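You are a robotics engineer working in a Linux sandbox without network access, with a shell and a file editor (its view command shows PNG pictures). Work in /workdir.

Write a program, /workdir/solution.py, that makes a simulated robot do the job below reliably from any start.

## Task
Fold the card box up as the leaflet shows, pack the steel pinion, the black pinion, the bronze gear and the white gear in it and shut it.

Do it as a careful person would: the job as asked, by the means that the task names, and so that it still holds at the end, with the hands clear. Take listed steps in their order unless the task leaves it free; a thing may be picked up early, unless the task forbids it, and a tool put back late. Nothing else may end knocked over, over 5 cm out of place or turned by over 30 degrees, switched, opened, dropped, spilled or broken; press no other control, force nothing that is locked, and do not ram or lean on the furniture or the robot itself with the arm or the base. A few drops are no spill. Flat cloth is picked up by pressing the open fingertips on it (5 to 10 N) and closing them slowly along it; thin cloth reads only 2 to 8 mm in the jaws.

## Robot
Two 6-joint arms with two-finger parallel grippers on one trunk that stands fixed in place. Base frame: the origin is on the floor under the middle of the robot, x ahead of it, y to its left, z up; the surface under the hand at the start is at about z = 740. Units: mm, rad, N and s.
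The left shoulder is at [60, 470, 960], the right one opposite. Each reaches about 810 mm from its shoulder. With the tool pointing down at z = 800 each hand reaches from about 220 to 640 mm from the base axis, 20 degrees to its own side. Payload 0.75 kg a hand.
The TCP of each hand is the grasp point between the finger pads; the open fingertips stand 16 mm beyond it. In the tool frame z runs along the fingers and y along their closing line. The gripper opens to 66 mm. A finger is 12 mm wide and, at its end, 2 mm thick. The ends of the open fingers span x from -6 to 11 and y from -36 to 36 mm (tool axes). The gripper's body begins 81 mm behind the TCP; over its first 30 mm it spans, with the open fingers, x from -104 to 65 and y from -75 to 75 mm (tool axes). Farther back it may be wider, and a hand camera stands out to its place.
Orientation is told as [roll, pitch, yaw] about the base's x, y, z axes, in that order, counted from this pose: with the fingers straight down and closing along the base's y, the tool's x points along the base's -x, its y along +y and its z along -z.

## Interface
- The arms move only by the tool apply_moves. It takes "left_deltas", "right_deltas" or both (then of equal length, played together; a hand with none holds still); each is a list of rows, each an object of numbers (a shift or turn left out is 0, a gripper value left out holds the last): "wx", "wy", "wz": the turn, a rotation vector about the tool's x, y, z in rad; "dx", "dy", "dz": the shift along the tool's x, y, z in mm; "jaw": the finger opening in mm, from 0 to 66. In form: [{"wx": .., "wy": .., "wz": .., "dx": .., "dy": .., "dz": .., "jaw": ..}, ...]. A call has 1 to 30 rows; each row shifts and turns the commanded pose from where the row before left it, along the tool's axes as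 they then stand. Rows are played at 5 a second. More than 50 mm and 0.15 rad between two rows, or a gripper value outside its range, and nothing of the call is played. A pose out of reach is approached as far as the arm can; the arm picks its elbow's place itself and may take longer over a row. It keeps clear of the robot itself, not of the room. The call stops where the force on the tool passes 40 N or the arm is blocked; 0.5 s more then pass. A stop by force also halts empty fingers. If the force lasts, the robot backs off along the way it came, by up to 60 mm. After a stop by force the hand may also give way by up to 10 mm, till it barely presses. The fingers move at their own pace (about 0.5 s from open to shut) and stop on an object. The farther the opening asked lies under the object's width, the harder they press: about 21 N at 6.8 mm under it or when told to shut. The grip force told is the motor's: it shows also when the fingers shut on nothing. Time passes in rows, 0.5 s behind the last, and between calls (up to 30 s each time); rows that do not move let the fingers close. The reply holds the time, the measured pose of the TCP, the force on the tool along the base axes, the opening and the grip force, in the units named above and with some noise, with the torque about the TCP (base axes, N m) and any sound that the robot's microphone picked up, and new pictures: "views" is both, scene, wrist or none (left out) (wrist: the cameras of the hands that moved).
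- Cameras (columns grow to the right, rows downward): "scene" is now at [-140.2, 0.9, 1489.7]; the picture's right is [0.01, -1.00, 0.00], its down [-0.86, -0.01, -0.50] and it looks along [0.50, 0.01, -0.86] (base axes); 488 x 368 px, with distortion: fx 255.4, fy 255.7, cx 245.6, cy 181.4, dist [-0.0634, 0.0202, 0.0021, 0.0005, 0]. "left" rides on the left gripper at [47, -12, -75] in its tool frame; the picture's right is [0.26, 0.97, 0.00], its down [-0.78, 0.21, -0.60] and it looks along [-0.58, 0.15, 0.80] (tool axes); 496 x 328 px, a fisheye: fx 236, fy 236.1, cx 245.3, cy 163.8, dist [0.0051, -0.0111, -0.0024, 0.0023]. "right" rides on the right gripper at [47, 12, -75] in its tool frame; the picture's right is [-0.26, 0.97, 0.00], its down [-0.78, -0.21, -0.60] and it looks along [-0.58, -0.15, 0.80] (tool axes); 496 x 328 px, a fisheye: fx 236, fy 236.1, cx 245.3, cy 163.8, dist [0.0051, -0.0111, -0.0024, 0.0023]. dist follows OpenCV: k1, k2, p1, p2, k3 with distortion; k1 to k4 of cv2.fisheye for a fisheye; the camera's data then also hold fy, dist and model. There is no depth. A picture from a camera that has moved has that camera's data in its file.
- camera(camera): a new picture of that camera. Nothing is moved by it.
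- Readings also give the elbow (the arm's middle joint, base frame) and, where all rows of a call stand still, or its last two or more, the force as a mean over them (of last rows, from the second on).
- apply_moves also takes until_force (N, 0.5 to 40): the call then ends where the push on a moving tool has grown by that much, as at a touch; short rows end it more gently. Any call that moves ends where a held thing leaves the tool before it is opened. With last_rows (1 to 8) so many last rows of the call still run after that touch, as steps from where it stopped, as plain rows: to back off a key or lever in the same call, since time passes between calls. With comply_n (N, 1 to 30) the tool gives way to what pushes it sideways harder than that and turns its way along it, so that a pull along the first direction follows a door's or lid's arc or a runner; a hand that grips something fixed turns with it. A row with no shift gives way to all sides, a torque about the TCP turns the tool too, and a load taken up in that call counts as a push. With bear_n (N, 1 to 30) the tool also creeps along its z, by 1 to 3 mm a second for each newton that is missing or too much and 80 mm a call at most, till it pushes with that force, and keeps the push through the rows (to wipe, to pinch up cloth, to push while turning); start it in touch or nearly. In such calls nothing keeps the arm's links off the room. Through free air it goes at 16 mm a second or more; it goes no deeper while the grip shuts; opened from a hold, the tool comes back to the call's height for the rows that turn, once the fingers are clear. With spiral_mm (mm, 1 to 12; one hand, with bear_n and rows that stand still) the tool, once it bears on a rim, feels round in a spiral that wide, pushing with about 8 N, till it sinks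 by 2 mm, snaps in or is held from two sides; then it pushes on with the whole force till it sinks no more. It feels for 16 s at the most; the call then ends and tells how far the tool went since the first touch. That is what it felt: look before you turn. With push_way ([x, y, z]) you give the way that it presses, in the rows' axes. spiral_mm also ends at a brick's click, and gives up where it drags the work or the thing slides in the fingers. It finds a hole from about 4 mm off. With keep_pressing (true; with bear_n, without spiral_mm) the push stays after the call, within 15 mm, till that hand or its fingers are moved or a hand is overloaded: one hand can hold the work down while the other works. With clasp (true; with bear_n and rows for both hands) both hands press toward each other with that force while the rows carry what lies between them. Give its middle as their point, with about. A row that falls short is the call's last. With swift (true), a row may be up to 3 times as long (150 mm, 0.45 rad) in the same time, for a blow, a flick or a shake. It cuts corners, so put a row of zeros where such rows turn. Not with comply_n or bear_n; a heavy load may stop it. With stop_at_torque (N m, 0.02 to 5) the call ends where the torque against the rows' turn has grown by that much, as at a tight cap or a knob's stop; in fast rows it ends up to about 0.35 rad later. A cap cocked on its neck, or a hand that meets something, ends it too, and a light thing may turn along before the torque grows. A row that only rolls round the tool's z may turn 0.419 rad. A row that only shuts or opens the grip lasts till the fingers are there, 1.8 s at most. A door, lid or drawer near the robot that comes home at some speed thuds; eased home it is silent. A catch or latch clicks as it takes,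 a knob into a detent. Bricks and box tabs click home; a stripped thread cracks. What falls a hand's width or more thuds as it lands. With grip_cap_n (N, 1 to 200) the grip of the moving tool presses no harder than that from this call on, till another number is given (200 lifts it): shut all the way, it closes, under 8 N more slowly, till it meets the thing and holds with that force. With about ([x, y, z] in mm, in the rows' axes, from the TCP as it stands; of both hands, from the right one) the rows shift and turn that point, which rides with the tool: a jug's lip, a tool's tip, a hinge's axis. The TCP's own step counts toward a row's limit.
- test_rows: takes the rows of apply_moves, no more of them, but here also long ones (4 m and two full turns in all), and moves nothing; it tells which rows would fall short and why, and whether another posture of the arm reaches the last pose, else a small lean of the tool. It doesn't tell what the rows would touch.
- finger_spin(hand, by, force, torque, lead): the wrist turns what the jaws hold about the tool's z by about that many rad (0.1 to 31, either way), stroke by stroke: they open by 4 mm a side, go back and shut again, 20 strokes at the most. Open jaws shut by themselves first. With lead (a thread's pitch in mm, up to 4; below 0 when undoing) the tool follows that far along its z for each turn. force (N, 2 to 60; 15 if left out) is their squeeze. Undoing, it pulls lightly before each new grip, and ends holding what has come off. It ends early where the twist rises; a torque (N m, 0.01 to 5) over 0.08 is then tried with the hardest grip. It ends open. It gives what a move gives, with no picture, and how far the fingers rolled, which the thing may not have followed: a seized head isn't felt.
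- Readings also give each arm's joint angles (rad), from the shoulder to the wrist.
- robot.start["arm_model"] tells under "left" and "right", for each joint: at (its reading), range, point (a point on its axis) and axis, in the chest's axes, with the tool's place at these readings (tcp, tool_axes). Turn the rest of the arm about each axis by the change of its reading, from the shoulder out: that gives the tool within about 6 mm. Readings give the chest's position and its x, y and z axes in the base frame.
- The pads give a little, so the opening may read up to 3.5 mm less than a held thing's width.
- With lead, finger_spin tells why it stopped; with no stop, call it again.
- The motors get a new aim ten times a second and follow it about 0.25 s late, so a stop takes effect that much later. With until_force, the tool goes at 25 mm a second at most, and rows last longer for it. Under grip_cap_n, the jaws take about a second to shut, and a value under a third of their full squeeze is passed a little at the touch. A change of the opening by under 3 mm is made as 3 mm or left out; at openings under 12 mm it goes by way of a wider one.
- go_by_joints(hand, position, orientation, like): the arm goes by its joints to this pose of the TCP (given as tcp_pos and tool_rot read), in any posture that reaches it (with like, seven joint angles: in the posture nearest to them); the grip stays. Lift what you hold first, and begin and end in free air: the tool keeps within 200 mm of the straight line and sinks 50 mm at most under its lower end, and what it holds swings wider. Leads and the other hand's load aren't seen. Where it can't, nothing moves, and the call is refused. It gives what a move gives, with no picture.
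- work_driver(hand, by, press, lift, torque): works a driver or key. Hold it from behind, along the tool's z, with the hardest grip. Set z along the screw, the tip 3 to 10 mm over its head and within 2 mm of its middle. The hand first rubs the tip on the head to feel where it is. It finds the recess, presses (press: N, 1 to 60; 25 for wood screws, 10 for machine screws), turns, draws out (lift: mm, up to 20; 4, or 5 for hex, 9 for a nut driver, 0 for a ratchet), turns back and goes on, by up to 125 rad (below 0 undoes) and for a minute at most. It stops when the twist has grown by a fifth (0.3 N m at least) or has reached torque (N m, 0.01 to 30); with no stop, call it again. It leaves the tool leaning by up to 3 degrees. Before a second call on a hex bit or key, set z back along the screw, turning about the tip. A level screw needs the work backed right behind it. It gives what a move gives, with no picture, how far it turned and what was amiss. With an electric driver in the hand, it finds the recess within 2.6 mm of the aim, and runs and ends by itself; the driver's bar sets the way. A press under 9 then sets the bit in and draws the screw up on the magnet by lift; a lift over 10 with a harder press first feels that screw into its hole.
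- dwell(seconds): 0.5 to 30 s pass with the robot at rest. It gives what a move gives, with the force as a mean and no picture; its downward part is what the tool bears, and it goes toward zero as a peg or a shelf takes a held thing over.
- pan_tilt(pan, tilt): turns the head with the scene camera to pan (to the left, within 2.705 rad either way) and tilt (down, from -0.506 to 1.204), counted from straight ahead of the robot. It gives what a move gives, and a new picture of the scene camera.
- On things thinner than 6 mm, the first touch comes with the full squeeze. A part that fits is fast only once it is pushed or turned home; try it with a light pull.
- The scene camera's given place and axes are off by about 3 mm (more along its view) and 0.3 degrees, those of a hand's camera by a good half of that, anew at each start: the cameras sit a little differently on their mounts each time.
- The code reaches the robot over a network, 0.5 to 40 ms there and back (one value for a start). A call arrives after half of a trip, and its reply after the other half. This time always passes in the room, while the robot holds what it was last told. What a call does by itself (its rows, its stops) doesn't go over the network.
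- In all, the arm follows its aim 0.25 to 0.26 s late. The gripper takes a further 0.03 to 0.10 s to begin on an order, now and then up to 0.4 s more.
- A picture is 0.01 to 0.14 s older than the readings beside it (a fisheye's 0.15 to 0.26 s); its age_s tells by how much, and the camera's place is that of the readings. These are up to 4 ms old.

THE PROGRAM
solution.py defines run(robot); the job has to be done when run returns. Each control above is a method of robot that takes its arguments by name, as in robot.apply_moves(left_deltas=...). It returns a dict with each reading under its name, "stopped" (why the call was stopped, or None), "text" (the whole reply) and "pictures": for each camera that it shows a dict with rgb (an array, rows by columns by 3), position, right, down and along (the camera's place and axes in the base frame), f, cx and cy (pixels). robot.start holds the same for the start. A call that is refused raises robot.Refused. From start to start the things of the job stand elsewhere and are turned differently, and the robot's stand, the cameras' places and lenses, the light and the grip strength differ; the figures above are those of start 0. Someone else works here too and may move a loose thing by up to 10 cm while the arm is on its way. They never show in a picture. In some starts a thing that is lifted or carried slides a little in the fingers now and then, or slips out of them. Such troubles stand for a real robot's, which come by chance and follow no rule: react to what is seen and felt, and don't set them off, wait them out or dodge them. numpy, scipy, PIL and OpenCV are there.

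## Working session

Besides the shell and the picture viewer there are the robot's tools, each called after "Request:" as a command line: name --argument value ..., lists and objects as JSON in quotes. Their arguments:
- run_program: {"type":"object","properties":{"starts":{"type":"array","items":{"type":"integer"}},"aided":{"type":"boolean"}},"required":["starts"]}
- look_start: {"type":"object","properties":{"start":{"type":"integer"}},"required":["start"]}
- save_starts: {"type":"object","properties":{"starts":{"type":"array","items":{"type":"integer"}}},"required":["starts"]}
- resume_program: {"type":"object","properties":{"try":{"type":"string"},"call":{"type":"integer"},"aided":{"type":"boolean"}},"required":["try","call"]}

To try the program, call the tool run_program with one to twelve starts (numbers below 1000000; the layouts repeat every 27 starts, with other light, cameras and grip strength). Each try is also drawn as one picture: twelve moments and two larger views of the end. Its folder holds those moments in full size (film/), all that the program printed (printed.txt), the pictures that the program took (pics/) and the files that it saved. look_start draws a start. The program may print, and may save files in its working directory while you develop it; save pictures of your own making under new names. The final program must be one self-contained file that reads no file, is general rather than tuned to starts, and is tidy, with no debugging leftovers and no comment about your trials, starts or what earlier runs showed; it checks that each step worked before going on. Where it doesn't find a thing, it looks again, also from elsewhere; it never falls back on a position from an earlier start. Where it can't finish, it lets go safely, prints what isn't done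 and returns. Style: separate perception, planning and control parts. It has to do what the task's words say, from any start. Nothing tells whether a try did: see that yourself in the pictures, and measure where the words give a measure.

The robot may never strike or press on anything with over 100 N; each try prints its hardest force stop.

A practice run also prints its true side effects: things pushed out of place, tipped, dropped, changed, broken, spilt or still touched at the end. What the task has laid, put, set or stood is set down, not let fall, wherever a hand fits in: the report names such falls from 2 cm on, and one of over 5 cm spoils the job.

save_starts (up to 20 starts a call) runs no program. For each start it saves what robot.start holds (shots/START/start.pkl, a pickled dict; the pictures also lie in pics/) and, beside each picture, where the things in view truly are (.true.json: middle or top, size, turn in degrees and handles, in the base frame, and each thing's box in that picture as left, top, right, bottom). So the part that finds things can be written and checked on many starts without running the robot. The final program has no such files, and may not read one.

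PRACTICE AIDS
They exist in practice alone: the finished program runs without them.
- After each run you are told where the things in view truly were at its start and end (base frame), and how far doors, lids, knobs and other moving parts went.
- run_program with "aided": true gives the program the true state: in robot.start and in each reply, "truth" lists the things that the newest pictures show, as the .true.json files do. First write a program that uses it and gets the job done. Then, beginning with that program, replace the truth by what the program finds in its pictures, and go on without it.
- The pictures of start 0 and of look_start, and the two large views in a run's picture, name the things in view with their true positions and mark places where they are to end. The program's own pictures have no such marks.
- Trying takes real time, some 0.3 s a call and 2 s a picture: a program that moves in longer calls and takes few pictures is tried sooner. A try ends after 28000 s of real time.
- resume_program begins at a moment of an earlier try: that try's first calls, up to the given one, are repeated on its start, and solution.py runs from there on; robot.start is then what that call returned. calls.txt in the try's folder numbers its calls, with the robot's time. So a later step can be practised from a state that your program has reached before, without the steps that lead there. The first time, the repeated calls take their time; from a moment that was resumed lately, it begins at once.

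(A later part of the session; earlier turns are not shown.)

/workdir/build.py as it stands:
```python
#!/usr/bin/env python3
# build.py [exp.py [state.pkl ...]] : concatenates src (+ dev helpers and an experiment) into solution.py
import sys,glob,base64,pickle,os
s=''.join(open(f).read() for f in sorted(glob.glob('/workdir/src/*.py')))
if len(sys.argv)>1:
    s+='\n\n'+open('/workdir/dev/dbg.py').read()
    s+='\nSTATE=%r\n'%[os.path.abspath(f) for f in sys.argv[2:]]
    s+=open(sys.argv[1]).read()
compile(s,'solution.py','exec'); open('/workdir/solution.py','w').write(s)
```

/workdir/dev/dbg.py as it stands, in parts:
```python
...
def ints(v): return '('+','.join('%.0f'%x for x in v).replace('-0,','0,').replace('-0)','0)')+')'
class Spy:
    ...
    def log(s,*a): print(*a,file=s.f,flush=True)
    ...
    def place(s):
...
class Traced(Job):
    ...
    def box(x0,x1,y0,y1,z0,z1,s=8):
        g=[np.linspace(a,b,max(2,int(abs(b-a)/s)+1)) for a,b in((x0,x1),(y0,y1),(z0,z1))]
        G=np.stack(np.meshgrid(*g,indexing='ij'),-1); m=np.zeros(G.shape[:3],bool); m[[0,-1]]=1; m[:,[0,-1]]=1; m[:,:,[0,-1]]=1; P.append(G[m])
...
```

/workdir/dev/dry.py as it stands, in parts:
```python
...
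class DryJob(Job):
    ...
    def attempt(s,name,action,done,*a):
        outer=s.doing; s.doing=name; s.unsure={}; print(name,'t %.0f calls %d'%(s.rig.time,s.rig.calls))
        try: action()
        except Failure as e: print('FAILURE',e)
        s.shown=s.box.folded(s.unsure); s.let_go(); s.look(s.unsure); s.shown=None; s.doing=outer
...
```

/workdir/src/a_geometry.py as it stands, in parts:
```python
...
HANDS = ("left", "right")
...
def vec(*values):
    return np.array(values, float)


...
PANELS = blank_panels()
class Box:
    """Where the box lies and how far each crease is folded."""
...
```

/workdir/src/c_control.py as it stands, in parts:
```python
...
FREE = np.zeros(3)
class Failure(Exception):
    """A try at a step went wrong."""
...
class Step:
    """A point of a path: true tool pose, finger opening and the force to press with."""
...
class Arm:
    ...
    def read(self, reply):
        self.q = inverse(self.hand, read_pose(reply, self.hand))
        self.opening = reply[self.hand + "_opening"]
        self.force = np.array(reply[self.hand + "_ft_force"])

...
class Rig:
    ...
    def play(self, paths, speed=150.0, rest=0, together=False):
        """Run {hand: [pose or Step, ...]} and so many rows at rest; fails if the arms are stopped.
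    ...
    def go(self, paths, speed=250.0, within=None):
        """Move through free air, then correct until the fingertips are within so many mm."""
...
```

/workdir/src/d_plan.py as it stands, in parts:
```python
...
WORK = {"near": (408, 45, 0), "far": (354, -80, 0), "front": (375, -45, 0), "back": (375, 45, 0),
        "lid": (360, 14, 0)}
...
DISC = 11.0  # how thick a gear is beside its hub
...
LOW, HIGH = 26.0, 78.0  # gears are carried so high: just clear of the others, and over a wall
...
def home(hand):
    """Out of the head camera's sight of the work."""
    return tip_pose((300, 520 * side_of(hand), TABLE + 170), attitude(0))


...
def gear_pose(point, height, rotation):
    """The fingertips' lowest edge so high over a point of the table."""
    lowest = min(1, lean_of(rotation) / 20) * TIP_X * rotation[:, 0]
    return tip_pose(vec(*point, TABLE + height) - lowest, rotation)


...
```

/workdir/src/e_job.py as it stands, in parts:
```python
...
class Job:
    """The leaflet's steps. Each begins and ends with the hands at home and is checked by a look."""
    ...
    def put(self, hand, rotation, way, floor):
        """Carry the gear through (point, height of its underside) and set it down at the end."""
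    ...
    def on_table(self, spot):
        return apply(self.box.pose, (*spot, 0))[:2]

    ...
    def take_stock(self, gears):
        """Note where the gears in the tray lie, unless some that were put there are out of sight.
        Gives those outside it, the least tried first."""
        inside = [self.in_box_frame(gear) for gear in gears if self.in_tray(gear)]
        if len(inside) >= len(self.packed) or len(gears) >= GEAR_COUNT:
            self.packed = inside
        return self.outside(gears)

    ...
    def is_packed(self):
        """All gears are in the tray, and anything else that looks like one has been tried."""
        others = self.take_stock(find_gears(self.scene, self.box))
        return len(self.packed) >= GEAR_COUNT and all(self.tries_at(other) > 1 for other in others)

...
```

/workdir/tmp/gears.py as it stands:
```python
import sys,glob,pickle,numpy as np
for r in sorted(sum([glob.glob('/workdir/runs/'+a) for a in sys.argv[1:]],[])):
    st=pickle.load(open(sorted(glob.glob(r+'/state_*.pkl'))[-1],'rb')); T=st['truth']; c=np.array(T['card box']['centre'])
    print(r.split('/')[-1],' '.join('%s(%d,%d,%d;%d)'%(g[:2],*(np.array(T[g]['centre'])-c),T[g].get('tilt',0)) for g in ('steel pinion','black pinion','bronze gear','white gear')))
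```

```bash
cd /workdir && cat > dev/inject3.py <<'E'

# spoil the packing: a gear set down between the slots unnoticed, one let go in the tray, one let go behind the box
MOST=11
DROPS={'left':['ok','off'],'right':['tray','lane']}
def put_(job,hand,rotation,way,floor):
    if 'packing' in job.doing and way[-1][1]==HIGH and DROPS[hand]:
        rig=job.rig; seed=int(abs(job.box.place[0])*1000); rng=np.random.default_rng(seed)
        if len(DROPS['left'])+len(DROPS['right'])==4 and seed%2: DROPS['left']=['lane','tray','ok']; DROPS['right']=['off','ok']
        kind=DROPS[hand].pop(0); mid=job.on_table((0,4)); to=mid-way[-1][0]; job.spy.log('INJECT',kind,hand)
        if kind=='ok': return Job.put(job,hand,rotation,way,floor)
        if kind=='off':
            spot=way[-1][0]+(np.sign(to[0])*22,0) if len(job.packed)<1 or hand=='left' else way[-1][0]
            return Job.put(job,hand,rotation,way[:-1]+[(spot,HIGH)],floor)
        if kind=='tray': p=way[-1][0]+to*rng.uniform(.3,.6); part=way+[(p,HIGH),(p,22)]
        else:
            low=[w for w in way if w[1]==LOW]; a,b=low[-2],low[-1]; i=[id(w) for w in way].index(id(a))
            part=way[:i+1]+[(a[0]+(b[0]-a[0])*rng.uniform(0.3,1.0)+rng.uniform(-8,8,2),12)]
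        rig.go({hand:[Step(gear_pose(p,DISC+h,rotation),push=FREE) for p,h in part]},150)
        rig.play({hand:[Step(jaw=rig.arms[hand].opening+10)]},rest=2); job.spy.log('INJECTED drop',kind,part[-1][0])
        raise Failure('INJECTED drop')
    return Job.put(job,hand,rotation,way,floor)
Traced.put=put_
def stock_(job,gears):
    r=Job.take_stock(job,gears); job.spy.log('   STOCK',len(gears),[ints(p) for p in job.packed],[ints(g) for g in r]); return r
Traced.take_stock=stock_
E
cat > tmp/r9.py <<'E'
__name__='x'; import sys; sys.argv=['x','']
exec(open('/workdir/dev/dry.py').read()); exec(open('/workdir/dev/inject3.py').read()); DryJob.put=put_; DryJob.take_stock=stock_
J=DryJob(); ang={n:90 for n in PANELS if n!='floor'}; ang.update({'back':36,'lid':7,'flap':61}); J.box=Box(WORK['lid'],ang); J.spy.log=print
J.doing='home'; J.rig.go({h:[home(h)] for h in HANDS}); J.rig.gear=True
bare_spots=lambda v,b:(np.array([[560,460.],[560,-460.],[500,460.]]),np.array([70,70,70.]))
for gs in ([(560,460)],[(392,47),(500,500)],[(392,47),(350,47),(560,-460),(500,-500)],[(392,47),(328,47),(560,-460),(500,-500)],[(392,47),(328,47),(392,-10),(500,-500)],[(392,47),(328,47),(392,-10),(500,-500)],[]):
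    gs=[vec(*g) for g in gs]; find_gears=lambda v,b,eager=False:list(gs)
    print('packed?',J.is_packed()); J.attempt("packing %d"%len(gs),J.pack_one,None); print(np.round(J.packed).tolist())
E
python3 tmp/r9.py 2>&1 | cut -c1-170; python3 dev/dry.py packing 2>&1 | tail -22 | cut -c1-150
```

```text
   STOCK 1 [] ['(560,460)']
packed? False
packing 1 t 4 calls 1
   STOCK 1 [] ['(560,460)']
   pick:1330<pack_one:1450 xmax 633 | 
   pick:1336<pack_one:1450 xmax 633 | 
   pick:1337<pack_one:1450 xmax 633 | 
   pick:1338<pack_one:1450 xmax 633 | 
   pick:1339<pack_one:1450 xmax 633 | 
INJECT ok left
   put:1353<carry:1365 xmax 633 | 
   put:1359<carry:1365  | lB:fB=5
[[32.0, 33.0]]
   STOCK 2 ['(32,33)'] ['(500,500)']
packed? False
packing 2 t 29 calls 13
   STOCK 2 ['(32,33)'] ['(500,500)']
INJECT off left
[[32.0, 33.0], [-32.0, 33.0]]
   STOCK 4 ['(32,33)', '(-10,33)'] ['(560,-460)', '(500,-500)']
packed? False
packing 4 t 55 calls 25
   STOCK 4 ['(32,33)', '(-10,33)'] ['(560,-460)', '(500,-500)']
   put:1359<carry:1365  | rB:nS=5
[[32.0, 33.0], [-32.0, 33.0]]
   STOCK 4 ['(32,33)', '(-32,33)'] ['(560,-460)', '(500,-500)']
packed? False
packing 4 t 77 calls 36
   STOCK 4 ['(32,33)', '(-32,33)'] ['(560,-460)', '(500,-500)']
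   pick:1330<pack_one:1450 xmax 634 | 
   pick:1336<pack_one:1450 xmax 634 | 
   pick:1337<pack_one:1450 xmax 634 | 
   pick:1338<pack_one:1450 xmax 634 | 
   pick:1339<pack_one:1450 xmax 634 | 
INJECT tray right
   carry:1365<pack_one:1451 xmax 634 | 
INJECTED drop tray [376.9   3.2]
FAILURE INJECTED drop
[[32.0, 33.0], [-32.0, 33.0]]
   STOCK 4 ['(32,33)', '(-32,33)', '(32,-24)'] ['(500,-500)']
packed? False
packing 4 t 99 calls 45
   STOCK 4 ['(32,33)', '(-32,33)', '(32,-24)'] ['(500,-500)']
INJECT lane right
INJECTED drop lane [ 379.4 -226.6]
FAILURE INJECTED drop
[[32.0, 33.0], [-32.0, 33.0], [32.0, -24.0]]
   STOCK 4 ['(32,33)', '(-32,33)', '(32,-24)'] ['(500,-500)']
packed? False
packing 4 t 117 calls 54
   STOCK 4 ['(32,33)', '(-32,33)', '(32,-24)'] ['(500,-500)']
   put:1359<carry:1365  | rB:In=10 rB:nS=5
[[32.0, 33.0], [-32.0, 33.0], [32.0, -24.0], [-32.0, -24.0]]
   STOCK 0 ['(32,33)', '(-32,33)', '(32,-24)', '(-32,-24)'] []
packed? True
packing 0 t 142 calls 66
   STOCK 0 ['(32,33)', '(-32,33)', '(32,-24)', '(-32,-24)'] []
   STOCK 0 ['(32,33)', '(-32,33)', '(32,-24)', '(-32,-24)'] []
FAILURE no gear is in sight outside the box
[[32.0, 33.0], [-32.0, 33.0], [32.0, -24.0], [-32.0, -24.0]]
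raising the front wall t 468 calls 185
locking the front wall t 532 calls 219
raising the back wall t 588 calls 238
folding the near wing t 631 calls 253
folding the far wing t 690 calls 273
folding the flap t 741 calls 291
packing t 785 calls 309
   put:1359<carry:1365  | lB:fB=7
packing t 810 calls 321
   put:1359<carry:1365  | rB:In=10
packing t 834 calls 333
   put:1359<carry:1365  | lB:nS=5
packing t 860 calls 345
   pick:1330<pack_one:1450 xmax 624 | 
   pick:1336<pack_one:1450 xmax 624 | 
   pick:1337<pack_one:1450 xmax 624 | 
   pick:1338<pack_one:1450 xmax 624 | 
   pick:1339<pack_one:1450 xmax 624 | 
   put:1353<carry:1365 xmax 624 | 
   put:1359<carry:1365  | rB:In=10 rB:nS=5
shutting the lid t 884 calls 357
t 943 calls 378
```

```bash
cd /workdir && ./build.py dev/inject3.py
```

```text
(no output)
```

Request:
run_program --starts '[1007,1016,1019,30]' --aided true

```text
start 1007: the program ran to its end; ended at 1195 s after 638 calls; force stops 0; side effects: none; picture: runs/076_start1007/film.png
truly, at the start (base frame, mm): card box middle [297.0, -62.0, 741.0], turned 2.0 degrees; steel pinion middle [549.0, 44.0, 749.0], turned -165.0 degrees; card box inside top [297.0, -60.0, 743.0], turned 2.0 degrees; black pinion middle [475.0, 0.0, 749.0], turned 10.0 degrees; bronze gear middle [437.0, -301.0, 749.0], turned 117.0 degrees; white gear middle [511.0, -140.0, 749.0], turned 42.0 degrees; card box right back ear middle [400.0, 50.0, 741.0], turned to 0.0 degrees (shut 90.0, open 0.0); card box back wall middle [292.0, 47.0, 741.0], turned to -0.0 degrees (shut 90.0, open 0.0); card box right side middle [405.0, -57.0, 741.0], turned to -0.0 degrees (shut 90.0, open 0.0); card box right lid wing middle [385.0, 157.0, 741.0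], turned to 0.0 degrees (shut 90.0, open 0.0); card box lid middle [288.0, 149.0, 741.0], turned to 0.0 degrees (shut 90.0, open 0.0); card box left back ear middle [185.0, 41.0, 741.0], turned to 0.0 degrees (shut 90.0, open 0.0); card box left lid wing middle [191.0, 149.0, 741.0], turned to 0.0 degrees (shut 90.0, open 0.0); card box inner wall middle [304.0, -229.0, 741.0], turned to -0.0 degrees (shut 90.0, open 0.0); card box left side middle [189.0, -66.0, 741.0], turned to -0.0 degrees (shut 90.0, open 0.0); card box wall top middle [303.0, -200.0, 741.0], turned to -0.0 degrees (shut 90.0, open 0.0)
truly, at the end (base frame, mm): steel pinion middle [339.0, -25.0, 752.0], turned -167.0 degrees
truly, parts that move: card box right back ear turns from 90 (shut) to 0 (open) degrees: 0 at the start, -47.6 to 145.8 on the way, 89.5 at the end; card box back wall turns from 90 (shut) to 0 (open) degrees: -0 at the start, -0.8 to 90.5 on the way, 87.7 at the end; card box right side turns from 90 (shut) to 0 (open) degrees: -0 at the start, -0 to 151.8 on the way, 90 at the end; card box right lid wing turns from 90 (shut) to 0 (open) degrees: 0 at the start, 0 to 152 on the way, 89.7 at the end; card box lid turns from 90 (shut) to 0 (open) degrees: 0 at the start, -1.8 to 93 on the way, 93 at the end; card box left back ear turns from 90 (shut) to 0 (open) degrees: 0 at the start, -52.1 to 147 on the way, 86.7 at the end; card box left lid wing turns from 90 (shut) to 0 (open) degrees: 0 at the start, -0.8 to 151.5 on the way, 89.3 at the end; card box inner wall turns from 90 (shut) to 0 (open) degrees: -0 at the start, -0 to 98.9 on the way, 88.2 at the end
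packing the gears: INJECTED drop
packing the gears: stopped in row 2 (right hand): the held thing left the tool; the commanded pose is now the measured one
packing the gears: stopped in row 5 (right hand): the held thing left the tool; the commanded pose is now the measured one
packing the gears: INJECTED drop
DONE
calls 638 pics 86 t 1195 real 1440 {'the gears aside': 4, 'the gears': 8}

start 1016: the program ran to its end; ended at 1183 s after 613 calls; force stops 0; side effects: none; picture: runs/076_start1016/film.png
truly, at the start (base frame, mm): card box middle [316.0, 78.0, 741.0], turned 33.0 degrees; steel pinion middle [522.0, 225.0, 749.0], turned -134.0 degrees; card box inside top [315.0, 79.0, 743.0], turned 33.0 degrees; black pinion middle [506.0, 82.0, 749.0], turned 122.0 degrees; bronze gear middle [513.0, -49.0, 749.0], turned -73.0 degrees; white gear middle [538.0, -154.0, 749.0], turned -90.0 degrees; card box left front ear middle [286.0, -71.0, 741.0], turned to -0.0 degrees (shut 90.0, open 0.0); card box inner wall middle [409.0, -62.0, 741.0], turned to -0.0 degrees (shut 90.0, open 0.0); card box wall top middle [392.0, -37.0, 741.0], turned to -0.0 degrees (shut 90.0, open 0.0); card box front wall middle [376.0, -12.0, 741.0], turned to -0.0 degrees (shut 90.0, open 0.0); card box right back ear middle [347.0, 227.0, 741.0], turned to 0.0 degrees (shut 90.0, open 0.0); card box right lid wing middle [279.0, 311.0, 741.0], turned to 0.0 degrees (shut 90.0, open 0.0); card box left side middle [226.0, 18.0, 741.0], turned to -0.0 degrees (shut 90.0, open 0.0); card box right side middle [407.0, 138.0, 741.0], turned to -0.0 degrees (shut 90.0, open 0.0); card box right front ear middle [466.0, 48.0, 741.0], turned to -0.0 degrees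 (shut 90.0, open 0.0); card box back wall middle [257.0, 168.0, 741.0], turned to -0.0 degrees (shut 90.0, open 0.0)
truly, at the end (base frame, mm): steel pinion middle [352.0, 29.0, 752.0], turned -132.0 degrees
truly, parts that move: card box left front ear turns from 90 (shut) to 0 (open) degrees: -0 at the start, -60 to 147.5 on the way, 89.6 at the end; card box inner wall turns from 90 (shut) to 0 (open) degrees: -0 at the start, -0 to 99.6 on the way, 88.6 at the end; card box wall top turns from 90 (shut) to 0 (open) degrees: -0 at the start, -0.3 to 97 on the way, 90.6 at the end; card box front wall turns from 90 (shut) to 0 (open) degrees: -0 at the start, -0.1 to 90.7 on the way, 89.5 at the end; card box right back ear turns from 90 (shut) to 0 (open) degrees: 0 at the start, -50.3 to 147.5 on the way, 89.5 at the end; card box right lid wing turns from 90 (shut) to 0 (open) degrees: 0 at the start, 0 to 152.4 on the way, 89 at the end; card box left side turns from 90 (shut) to 0 (open) degrees: -0 at the start, -0 to 155.4 on the way, 89.9 at the end; card box right side turns from 90 (shut) to 0 (open) degrees: -0 at the start, -0 to 152.4 on the way, 89.9 at the end
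setting the gears aside: no gear is in the fingers
packing the gears: INJECTED drop
packing the gears: INJECTED drop
DONE
calls 613 pics 88 t 1183 real 1442 {'the gears aside': 5, 'the gears': 6}

start 1019: the program ran to its end; ended at 1146 s after 603 calls; force stops 0; side effects: none; picture: runs/076_start1019/film.png
truly, at the start (base frame, mm): card box middle [339.0, -81.0, 741.0], turned 1.0 degrees; steel pinion middle [497.0, 198.0, 749.0], turned 14.0 degrees; card box inside top [339.0, -79.0, 743.0], turned 1.0 degrees; black pinion middle [498.0, 93.0, 749.0], turned -64.0 degrees; bronze gear middle [505.0, -22.0, 749.0], turned -8.0 degrees; white gear middle [534.0, -116.0, 749.0], turned -58.0 degrees; card box front wall middle [341.0, -189.0, 741.0], turned to -0.0 degrees (shut 90.0, open 0.0); card box wall top middle [341.0, -219.0, 741.0], turned to -0.0 degrees (shut 90.0, open 0.0); card box right front ear middle [449.0, -186.0, 741.0], turned to -0.0 degrees (shut 90.0, open 0.0); card box inner wall middle [342.0, -248.0, 741.0], turned to -0.0 degrees (shut 90.0, open 0.0); card box right side middle [447.0, -79.0, 741.0], turned to -0.0 degrees (shut 90.0, open 0.0); card box left front ear middle [233.0, -190.0, 741.0], turned to -0.0 degrees (shut 90.0, open 0.0); card box lid middle [336.0, 131.0, 741.0], turned to 0.0 degrees (shut 90.0, open 0.0); card box lid flap middle [334.0, 229.0, 741.0], turned to 0.0 degrees (shut 90.0, open 0.0); card box left lid wing middle [238.0, 132.0, 741.0], turned to 0.0 degrees (shut 90.0, open 0.0); card box left side middle [231.0, -82.0, 741.0], turned to -0.0 degrees (shut 90.0, open 0.0)
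truly, at the end (base frame, mm): black pinion middle [345.0, 45.0, 752.0], turned -62.0 degrees
truly, parts that move: card box front wall turns from 90 (shut) to 0 (open) degrees: -0 at the start, -0.1 to 90.5 on the way, 89.5 at the end; card box wall top turns from 90 (shut) to 0 (open) degrees: -0 at the start, -0.3 to 97.8 on the way, 91.6 at the end; card box right front ear turns from 90 (shut) to 0 (open) degrees: -0 at the start, -54.7 to 147.3 on the way, 89.6 at the end; card box inner wall turns from 90 (shut) to 0 (open) degrees: -0 at the start, -0 to 98.8 on the way, 87.7 at the end; card box right side turns from 90 (shut) to 0 (open) degrees: -0 at the start, -0 to 153.2 on the way, 89.8 at the end; card box left front ear turns from 90 (shut) to 0 (open) degrees: -0 at the start, -65.7 to 147.3 on the way, 89.6 at the end; card box lid turns from 90 (shut) to 0 (open) degrees: 0 at the start, -2 to 93.2 on the way, 93.2 at the end; card box lid flap turns from 90 (shut) to 0 (open) degrees: 0 at the start, -37.8 to 119 on the way, 86.6 at the end
packing the gears: INJECTED drop
packing the gears: INJECTED drop
DONE
calls 603 pics 82 t 1146 real 1400 {'the gears aside': 4, 'the gears': 6}

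start 30: the program ran to its end; ended at 1214 s after 632 calls; force stops 1, the hardest at 40 N; side effects: none; picture: runs/076_start30/film.png
truly, at the start (base frame, mm): card box middle [270.0, 21.0, 741.0], turned -7.0 degrees; steel pinion middle [547.0, 135.0, 749.0], turned -158.0 degrees; card box inside top [271.0, 22.0, 743.0], turned -7.0 degrees; black pinion middle [518.0, 214.0, 749.0], turned -46.0 degrees; bronze gear middle [522.0, 19.0, 749.0], turned -79.0 degrees; white gear middle [442.0, -157.0, 749.0], turned 41.0 degrees; card box right front ear middle [365.0, -99.0, 741.0], turned to -0.0 degrees (shut 90.0, open 0.0); card box front wall middle [257.0, -87.0, 741.0], turned to -0.0 degrees (shut 90.0, open 0.0); card box right side middle [378.0, 8.0, 741.0], turned to -0.0 degrees (shut 90.0, open 0.0); card box wall top middle [254.0, -116.0, 741.0], turned to -0.0 degrees (shut 90.0, open 0.0); card box inner wall middle [250.0, -146.0, 741.0], turned to -0.0 degrees (shut 90.0, open 0.0); card box right lid wing middle [393.0, 222.0, 741.0], turned to 0.0 degrees (shut 90.0, open 0.0); card box right back ear middle [391.0, 114.0, 741.0], turned to 0.0 degrees (shut 90.0, open 0.0); card box lid middle [296.0, 230.0, 741.0], turned to 0.0 degrees (shut 90.0, open 0.0); card box back wall middle [284.0, 128.0, 741.0], turned to -0.0 degrees (shut 90.0, open 0.0); card box left front ear middle [150.0, -73.0, 741.0], turned to -0.0 degrees (shut 90.0, open 0.0)
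truly, at the end (base frame, mm): card box middle [358.0, 9.0, 741.0], turned 0.0 degrees; steel pinion middle [327.0, 40.0, 752.0], turned -159.0 degrees; card box inside top [358.0, 11.0, 743.0], turned 0.0 degrees; black pinion middle [377.0, 32.0, 752.0], turned -46.0 degrees; bronze gear middle [327.0, -14.0, 752.0], turned -78.0 degrees; white gear middle [388.0, -12.0, 752.0], turned 43.0 degrees
truly, parts that move: card box right front ear turns from 90 (shut) to 0 (open) degrees: -0 at the start, -70.2 to 147.1 on the way, 89.6 at the end; card box front wall turns from 90 (shut) to 0 (open) degrees: -0 at the start, -0.1 to 90.5 on the way, 89.5 at the end; card box right side turns from 90 (shut) to 0 (open) degrees: -0 at the start, -0 to 158.5 on the way, 89.7 at the end; card box wall top turns from 90 (shut) to 0 (open) degrees: -0 at the start, -0.4 to 97.8 on the way, 90.8 at the end; card box inner wall turns from 90 (shut) to 0 (open) degrees: -0 at the start, -0 to 98.9 on the way, 88.4 at the end; card box right lid wing turns from 90 (shut) to 0 (open) degrees: 0 at the start, 0 to 150.5 on the way, 89.5 at the end; card box right back ear turns from 90 (shut) to 0 (open) degrees: 0 at the start, -70.1 to 144 on the way, 89.5 at the end; card box lid turns from 90 (shut) to 0 (open) degrees: 0 at the start, -1.8 to 93.4 on the way, 93.4 at the end
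folding the back ears in: stopped in row 4 (right hand): the force on the tool passed its limit at 40 N (the readings are from after the stop); the commanded pose is now the measured one
packing the gears: INJECTED drop
packing the gears: INJECTED drop
packing the gears: INJECTED drop
DONE
calls 632 pics 87 t 1214 real 1464 {'the gears aside': 4, 'the back ears in': 2, 'the gears': 7}
```

```bash
cd /workdir && python3 tmp/gears.py '076_*'; for r in runs/076_*; do echo $r; grep "STOCK\|INJECT\|!!" $r/log.txt | uniq | cut -c1-130 | tr -d "'"; grep "put:.* box(" $r/log.txt | cut -c1-150; done; grep -B9 -A6 "force on the tool" runs/076_start30/log.txt | cut -c1-210 | head -30
```

```text
076_start1007 st(-24,-26,11;0) bl(-31,35,11;0) br(32,36,11;0) wh(30,-22,11;0)
076_start1016 st(-8,33,11;0) bl(33,35,11;0) br(34,-22,11;0) wh(-32,-25,11;0)
076_start1019 st(35,33,11;0) bl(-9,35,11;0) br(35,-23,11;0) wh(-29,-29,11;0)
076_start30 st(-31,31,11;0) bl(19,23,11;0) br(-31,-23,11;0) wh(30,-21,11;0)
runs/076_start1007
   STOCK 4 [] [(548,-374), (536,381), (558,460), (558,-461)]
INJECT tray right
INJECTED drop tray [380.3  -5.5]
!!  INJECTED drop
   STOCK 4 [(22,-15)] [(536,381), (558,460), (559,-461)]
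INJECT ok left
   STOCK 4 [(22,-15), (-32,34)] [(558,460), (558,-461)]
INJECT off left
   STOCK 4 [(-32,34), (31,-12), (-1,-29)] [(559,-462)]
!!  stopped in row 2 (right hand): the held thing left the tool; the commanded pose is now the measured one
   STOCK 4 [(-32,34), (43,-6), (6,-23)] [(558,-461)]
!!  stopped in row 5 (right hand): the held thing left the tool; the commanded pose is now the measured one
   STOCK 4 [(43,-7), (-22,-27), (-31,34)] [(559,-462)]
   STOCK 4 [(31,-24), (-21,-27), (-31,34)] [(559,-461)]
INJECT lane right
INJECTED drop lane [ 458.8 -242.4]
!!  INJECTED drop
   STOCK 4 [(31,-24), (-21,-27), (-31,34)] [(456,-244)]
   STOCK 4 [(-21,-27), (31,-24), (-31,34), (29,32)] []
runs/076_start1016
!!  no gear is in the fingers
   STOCK 4 [] [(476,-439), (481,444), (558,-457), (562,462)]
INJECT tray right
INJECTED drop tray [383.8  -3.8]
!!  INJECTED drop
   STOCK 4 [(17,-12)] [(481,444), (558,-457), (562,462)]
   STOCK 4 [(31,-21)] [(481,444), (558,-457), (562,462)]
INJECT ok left
   STOCK 4 [(35,34), (30,-21)] [(558,-457), (562,462)]
INJECT lane right
INJECTED drop lane [ 444.5 -284.8]
!!  INJECTED drop
   STOCK 4 [(36,34), (30,-21)] [(444,-289), (562,462)]
   STOCK 4 [(-29,-24), (35,34), (30,-21)] [(562,462)]
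INJECT off left
   STOCK 4 [(-29,-24), (-4,32), (31,-22), (33,34)] []
runs/076_start1019
   STOCK 4 [] [(484,-438), (562,-460), (562,460), (482,475)]
INJECT tray right
INJECTED drop tray [379.1  -2.7]
!!  INJECTED drop
   STOCK 4 [(16,-15)] [(562,-460), (562,460), (482,475)]
   STOCK 4 [(30,-23)] [(562,-460), (562,460), (482,475)]
INJECT lane right
INJECTED drop lane [ 390.3 -215.1]
!!  INJECTED drop
   STOCK 4 [(30,-24)] [(387,-216), (562,460), (482,475)]
   STOCK 4 [(-28,-28), (30,-24)] [(562,460), (482,475)]
INJECT ok left
   STOCK 4 [(-28,-28), (38,33), (29,-24)] [(482,475)]
INJECT off left
   STOCK 4 [(-28,-28), (38,33), (-7,34), (30,-24)] []
runs/076_start30
!!  stopped in row 4 (right hand): the force on the tool passed its limit at 40 N (the readings are from after the stop); the comm
   STOCK 4 [] [(534,382), (560,-458), (558,459), (480,479)]
INJECT lane left
INJECTED drop lane [509.7  81.2]
!!  INJECTED drop
   STOCK 4 [] [(512,80), (560,-458), (558,459), (480,479)]
INJECT lane left
INJECTED drop lane [494.8  70.2]
!!  INJECTED drop
   STOCK 4 [] [(560,-458), (558,459), (480,479), (502,73)]
INJECT off right
   STOCK 4 [(13,-24)] [(558,459), (480,479), (502,73)]
   STOCK 4 [(33,-22)] [(558,459), (480,479), (502,73)]
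INJECT tray left
INJECTED drop tray [377.9  30.4]
!!  INJECTED drop
   STOCK 4 [(32,-22), (19,21)] [(480,479), (502,73)]
INJECT ok left
   STOCK 4 [(-27,30), (32,-22), (19,21)] [(502,73)]
   STOCK 4 [(32,-22), (-27,30), (-34,-24), (19,21)] []
#298 twist:1564<fold_ears:1584 dwell L(-57,41,28) e(-1,0,-3) F(5,-3,1) j2 R(-1,-43,6) e(0,-4,-1) F(-2,-4,30) j0  
#299 twist:1566<fold_ears:1584  L(-48,48,28) e(-1,0,-3) F(2,-4,-3) j2 nB=132 
#300 twist:1566<fold_ears:1584  L(-41,58,28) e(-1,1,-3) F(4,-8,-7) j2 nB=116 
#301 twist:1566<fold_ears:1584  L(-38,68,28) e(-1,0,-3) F(4,-8,-6) j2 nB=103 
#302 twist:1566<fold_ears:1584  L(-37,80,28) e(-1,0,-3) F(5,-8,-7) j2 nB=88 
#303 twist:1568<fold_ears:1584  L(-37,80,28) e(-1,0,-3) F(-2,2,-1) j26 nB=87 
#304 fold_ears:1586  L(-34,79,89) e(2,0,-2) F(-1,1,-7) j26  
#305 fold_ears:1581  L(31,140,98) e(0,0,-2) F(-8,7,0) j26  
#306 fold_ears:1582  L(111,113,62) e(1,0,-1) F(2,-3,4) j58 nF=85 
#307 fold_ears:1583  L(105,117,34) e(31,-6,3) F(-13,10,2) j20 box(376,40,0,0) fS=87 fB=-31 fF=85 stopped in row 4 (right hand): the force on the tool passed its limit at 40 N (the readings are from after the st
!!  stopped in row 4 (right hand): the force on the tool passed its limit at 40 N (the readings are from after the stop); the commanded pose is now the measured one
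#308 let_go:1283  L(106,116,37) e(1,-1,3) F(-14,10,1) j20  
#309 let_go:1285  L(-77,480,170) e(3,0,0) F(10,0,-2) j66  
#310 let_go:1283  R(-2,-44,6) e(0,1,1) F(1,2,1) j0  
#311 let_go:1285  R(-80,-559,170) e(-1,0,0) F(10,0,1) j66  
#312 let_go:1287 go_by_joints  
#313 let_go:1287 go_by_joints  
```

```bash
cd /workdir && grep -n "held thing" runs/076_start1007/log.txt | head -1; awk '/INJECT off left/{f=1} f&&n++<62' runs/076_start1007/log.txt | grep -v "let_go\|LOOK\|^==" | cut -c1-150; grep -h "put:" runs/076_*/log.txt | grep "approach\|e(" | grep approach | cut -c1-120 | head
```

```text
596:#543 put:1355<carry:1365  R(-29,-23,19) e(0,-1,-3) F(3,7,3) j23 st(330,-19,753,0) stopped in row 2 (right hand): the held thing left the tool; the commanded pose is now the measured one
INJECT off left
#522 approach:1249<put:1353  L(132,32,38) e(-5,1,1) F(-15,15,0) j23 st(492,42,776,0) 
#523 approach:1250<put:1353 pic scene  
#524 put:1355<carry:1365  L(-9,-29,26) e(-2,-1,4) F(0,-1,9) j23 st(351,-21,763,1) wh(383,-8,752,0) 
#525 put:1355<carry:1365  L(-8,-30,26) e(-1,-2,5) F(-11,14,8) j23  
#526 put:1355<carry:1365  L(-8,-30,26) e(0,-2,5) F(-6,7,9) j23  
#527 put:1355<carry:1365  L(-7,-30,26) e(0,-3,4) F(-5,4,12) j23 st(353,-22,763,0) 
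#528 put:1355<carry:1365  L(-7,-30,26) e(0,-2,4) F(-6,7,12) j23  
#529 put:1358<carry:1365  L(-7,-31,25) e(0,-3,10) F(2,-9,26) j23  
#530 put:1359<carry:1365  L(-6,-30,26) e(1,0,1) F(-1,1,-2) j35 st(356,-21,763,1) wh(387,-7,752,0) 
#531 put:1360<carry:1365  L(-6,-22,76) e(2,6,-10) F(-1,0,-6) j35 st(355,-21,759,21) 
#534 look:1231<pack:1148 pic scene  
   STOCK 4 ['(-32,34)', '(31,-12)', '(-1,-29)'] ['(559,-462)']
   STOCK 4 ['(-32,34)', '(31,-12)', '(-1,-29)'] ['(559,-462)']
#535 pick:1330<reseat:1460  R(-3,-31,74) e(-4,-3,-4) F(0,0,4) j66  
#536 pick:1330<reseat:1460 pic right  
#537 pick:1336<reseat:1460  R(-3,-29,18) e(-3,-3,-1) F(2,0,6) j36 st(352,-22,759,19) 
#538 pick:1336<reseat:1460  R(0,-26,19) e(0,1,-0) F(-7,-11,6) j35 st(355,-19,759,18) wh(391,-5,752,0) 
#539 pick:1337<reseat:1460  R(0,-25,19) e(0,1,0) F(-8,-9,5) j35  
#540 pick:1338<reseat:1460  R(1,-25,18) e(0,2,3) F(-1,0,11) j35  
#541 pick:1339<reseat:1460  R(1,-25,19) e(0,0,0) F(7,10,-3) j35  
#542 put:1355<carry:1365  R(-29,-25,18) e(0,-2,-3) F(-1,-3,3) j34 st(326,-18,757,13) 
#543 put:1355<carry:1365  R(-29,-23,19) e(0,-1,-3) F(3,7,3) j23 st(330,-19,753,0) stopped in row 2 (right hand): the held thing left the tool; the com
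#544 put:1355<carry:1371  R(-2,-29,18) e(-3,-3,-0) F(-2,-4,10) j23 st(357,-24,752,0) wh(394,-4,752,0) 
#545 put:1355<carry:1371  R(1,-25,19) e(1,2,-0) F(-9,-12,3) j23 st(361,-20,753,0) wh(397,-1,752,0) 
#546 put:1358<carry:1371  R(3,-22,18) e(3,4,6) F(0,1,14) j23 st(362,-17,752,0) wh(400,0,752,0) 
#547 put:1359<carry:1371  R(6,-20,19) e(3,2,1) F(0,0,-5) j35  
#548 put:1360<carry:1371  R(2,-26,84) e(1,0,-1) F(0,1,-7) j35  
!!  stopped in row 2 (right hand): the held thing left the tool; the commanded pose is now the measured one
#553 look:1231<pack:1148 pic scene  
   STOCK 4 ['(-32,34)', '(43,-6)', '(6,-23)'] ['(558,-461)']
   STOCK 4 ['(-32,34)', '(43,-6)', '(6,-23)'] ['(558,-461)']
#554 pick:1330<reseat:1460  R(6,-25,76) e(-3,-4,-3) F(1,2,5) j66  
#555 pick:1330<reseat:1460 pic right  
#556 pick:1336<reseat:1460  R(5,-24,17) e(-3,-3,-2) F(2,2,5) j36  
#557 pick:1336<reseat:1460  R(8,-21,18) e(0,0,-0) F(0,0,4) j36  
#558 pick:1337<reseat:1460  R(8,-21,18) e(0,0,-1) F(-3,-4,2) j31  
#559 pick:1338<reseat:1460  R(8,-21,14) e(0,0,-1) F(6,9,10) j31  
#560 pick:1339<reseat:1460  R(5,-20,15) e(-1,1,0) F(5,8,-5) j23 box(362,5,1,0) st(364,-18,753,0) wh(402,0,752,0) 
#561 put:1355<carry:1365  R(-32,-22,23) e(-1,0,2) F(-2,-4,2) j0 st(338,-22,752,0) stopped in row 5 (right hand): the held thing left the tool; the com
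!!  stopped in row 5 (right hand): the held thing left the tool; the commanded pose is now the measured one
#566 look:1231<pack:1148 pic scene  
   STOCK 4 ['(43,-7)', '(-22,-27)', '(-31,34)'] ['(559,-462)']
   STOCK 4 ['(43,-7)', '(-22,-27)', '(-31,34)'] ['(559,-462)']
#567 pick:1330<reseat:1460  R(43,-8,73) e(-2,-2,-5) F(-5,-6,3) j66  
#568 pick:1330<reseat:1460 pic right  
#505 approach:1249<put:1353  L(134,32,35) e(-4,1,-2) F(-16,15,0) j23 bl(493,44,771,0) 
#506 approach:1250<put:1353 pic scene  
#522 approach:1249<put:1353  L(132,32,38) e(-5,1,1) F(-15,15,0) j23 st(492,42,776,0) 
#523 approach:1250<put:1353 pic scene  
#601 approach:1249<put:1353  R(35,-127,35) e(1,0,-3) F(-9,-8,1) j24 br(398,-121,773,0) 
#602 approach:1250<put:1353 pic scene  
#531 approach:1249<put:1353  L(140,35,37) e(4,3,-0) F(-16,16,0) j23 bl(501,48,775,0) 
#532 approach:1250<put:1353 pic scene  
#561 approach:1249<put:1353  R(-32,-127,35) e(-2,-1,-3) F(-6,-8,1) j23 wh(327,-117,771,1) 
#562 approach:1250<put:1353 pic scene  
```

```bash
cd /workdir && ./build.py && cp solution.py bak/solution_077.py && rm -rf bak/src_077 && cp -r src bak/src_077 && awk 'length>108' solution.py | wc -l && python3 -m pyflakes solution.py 2>&1 | head
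```

```text
0
python3.13: No module named pyflakes
```

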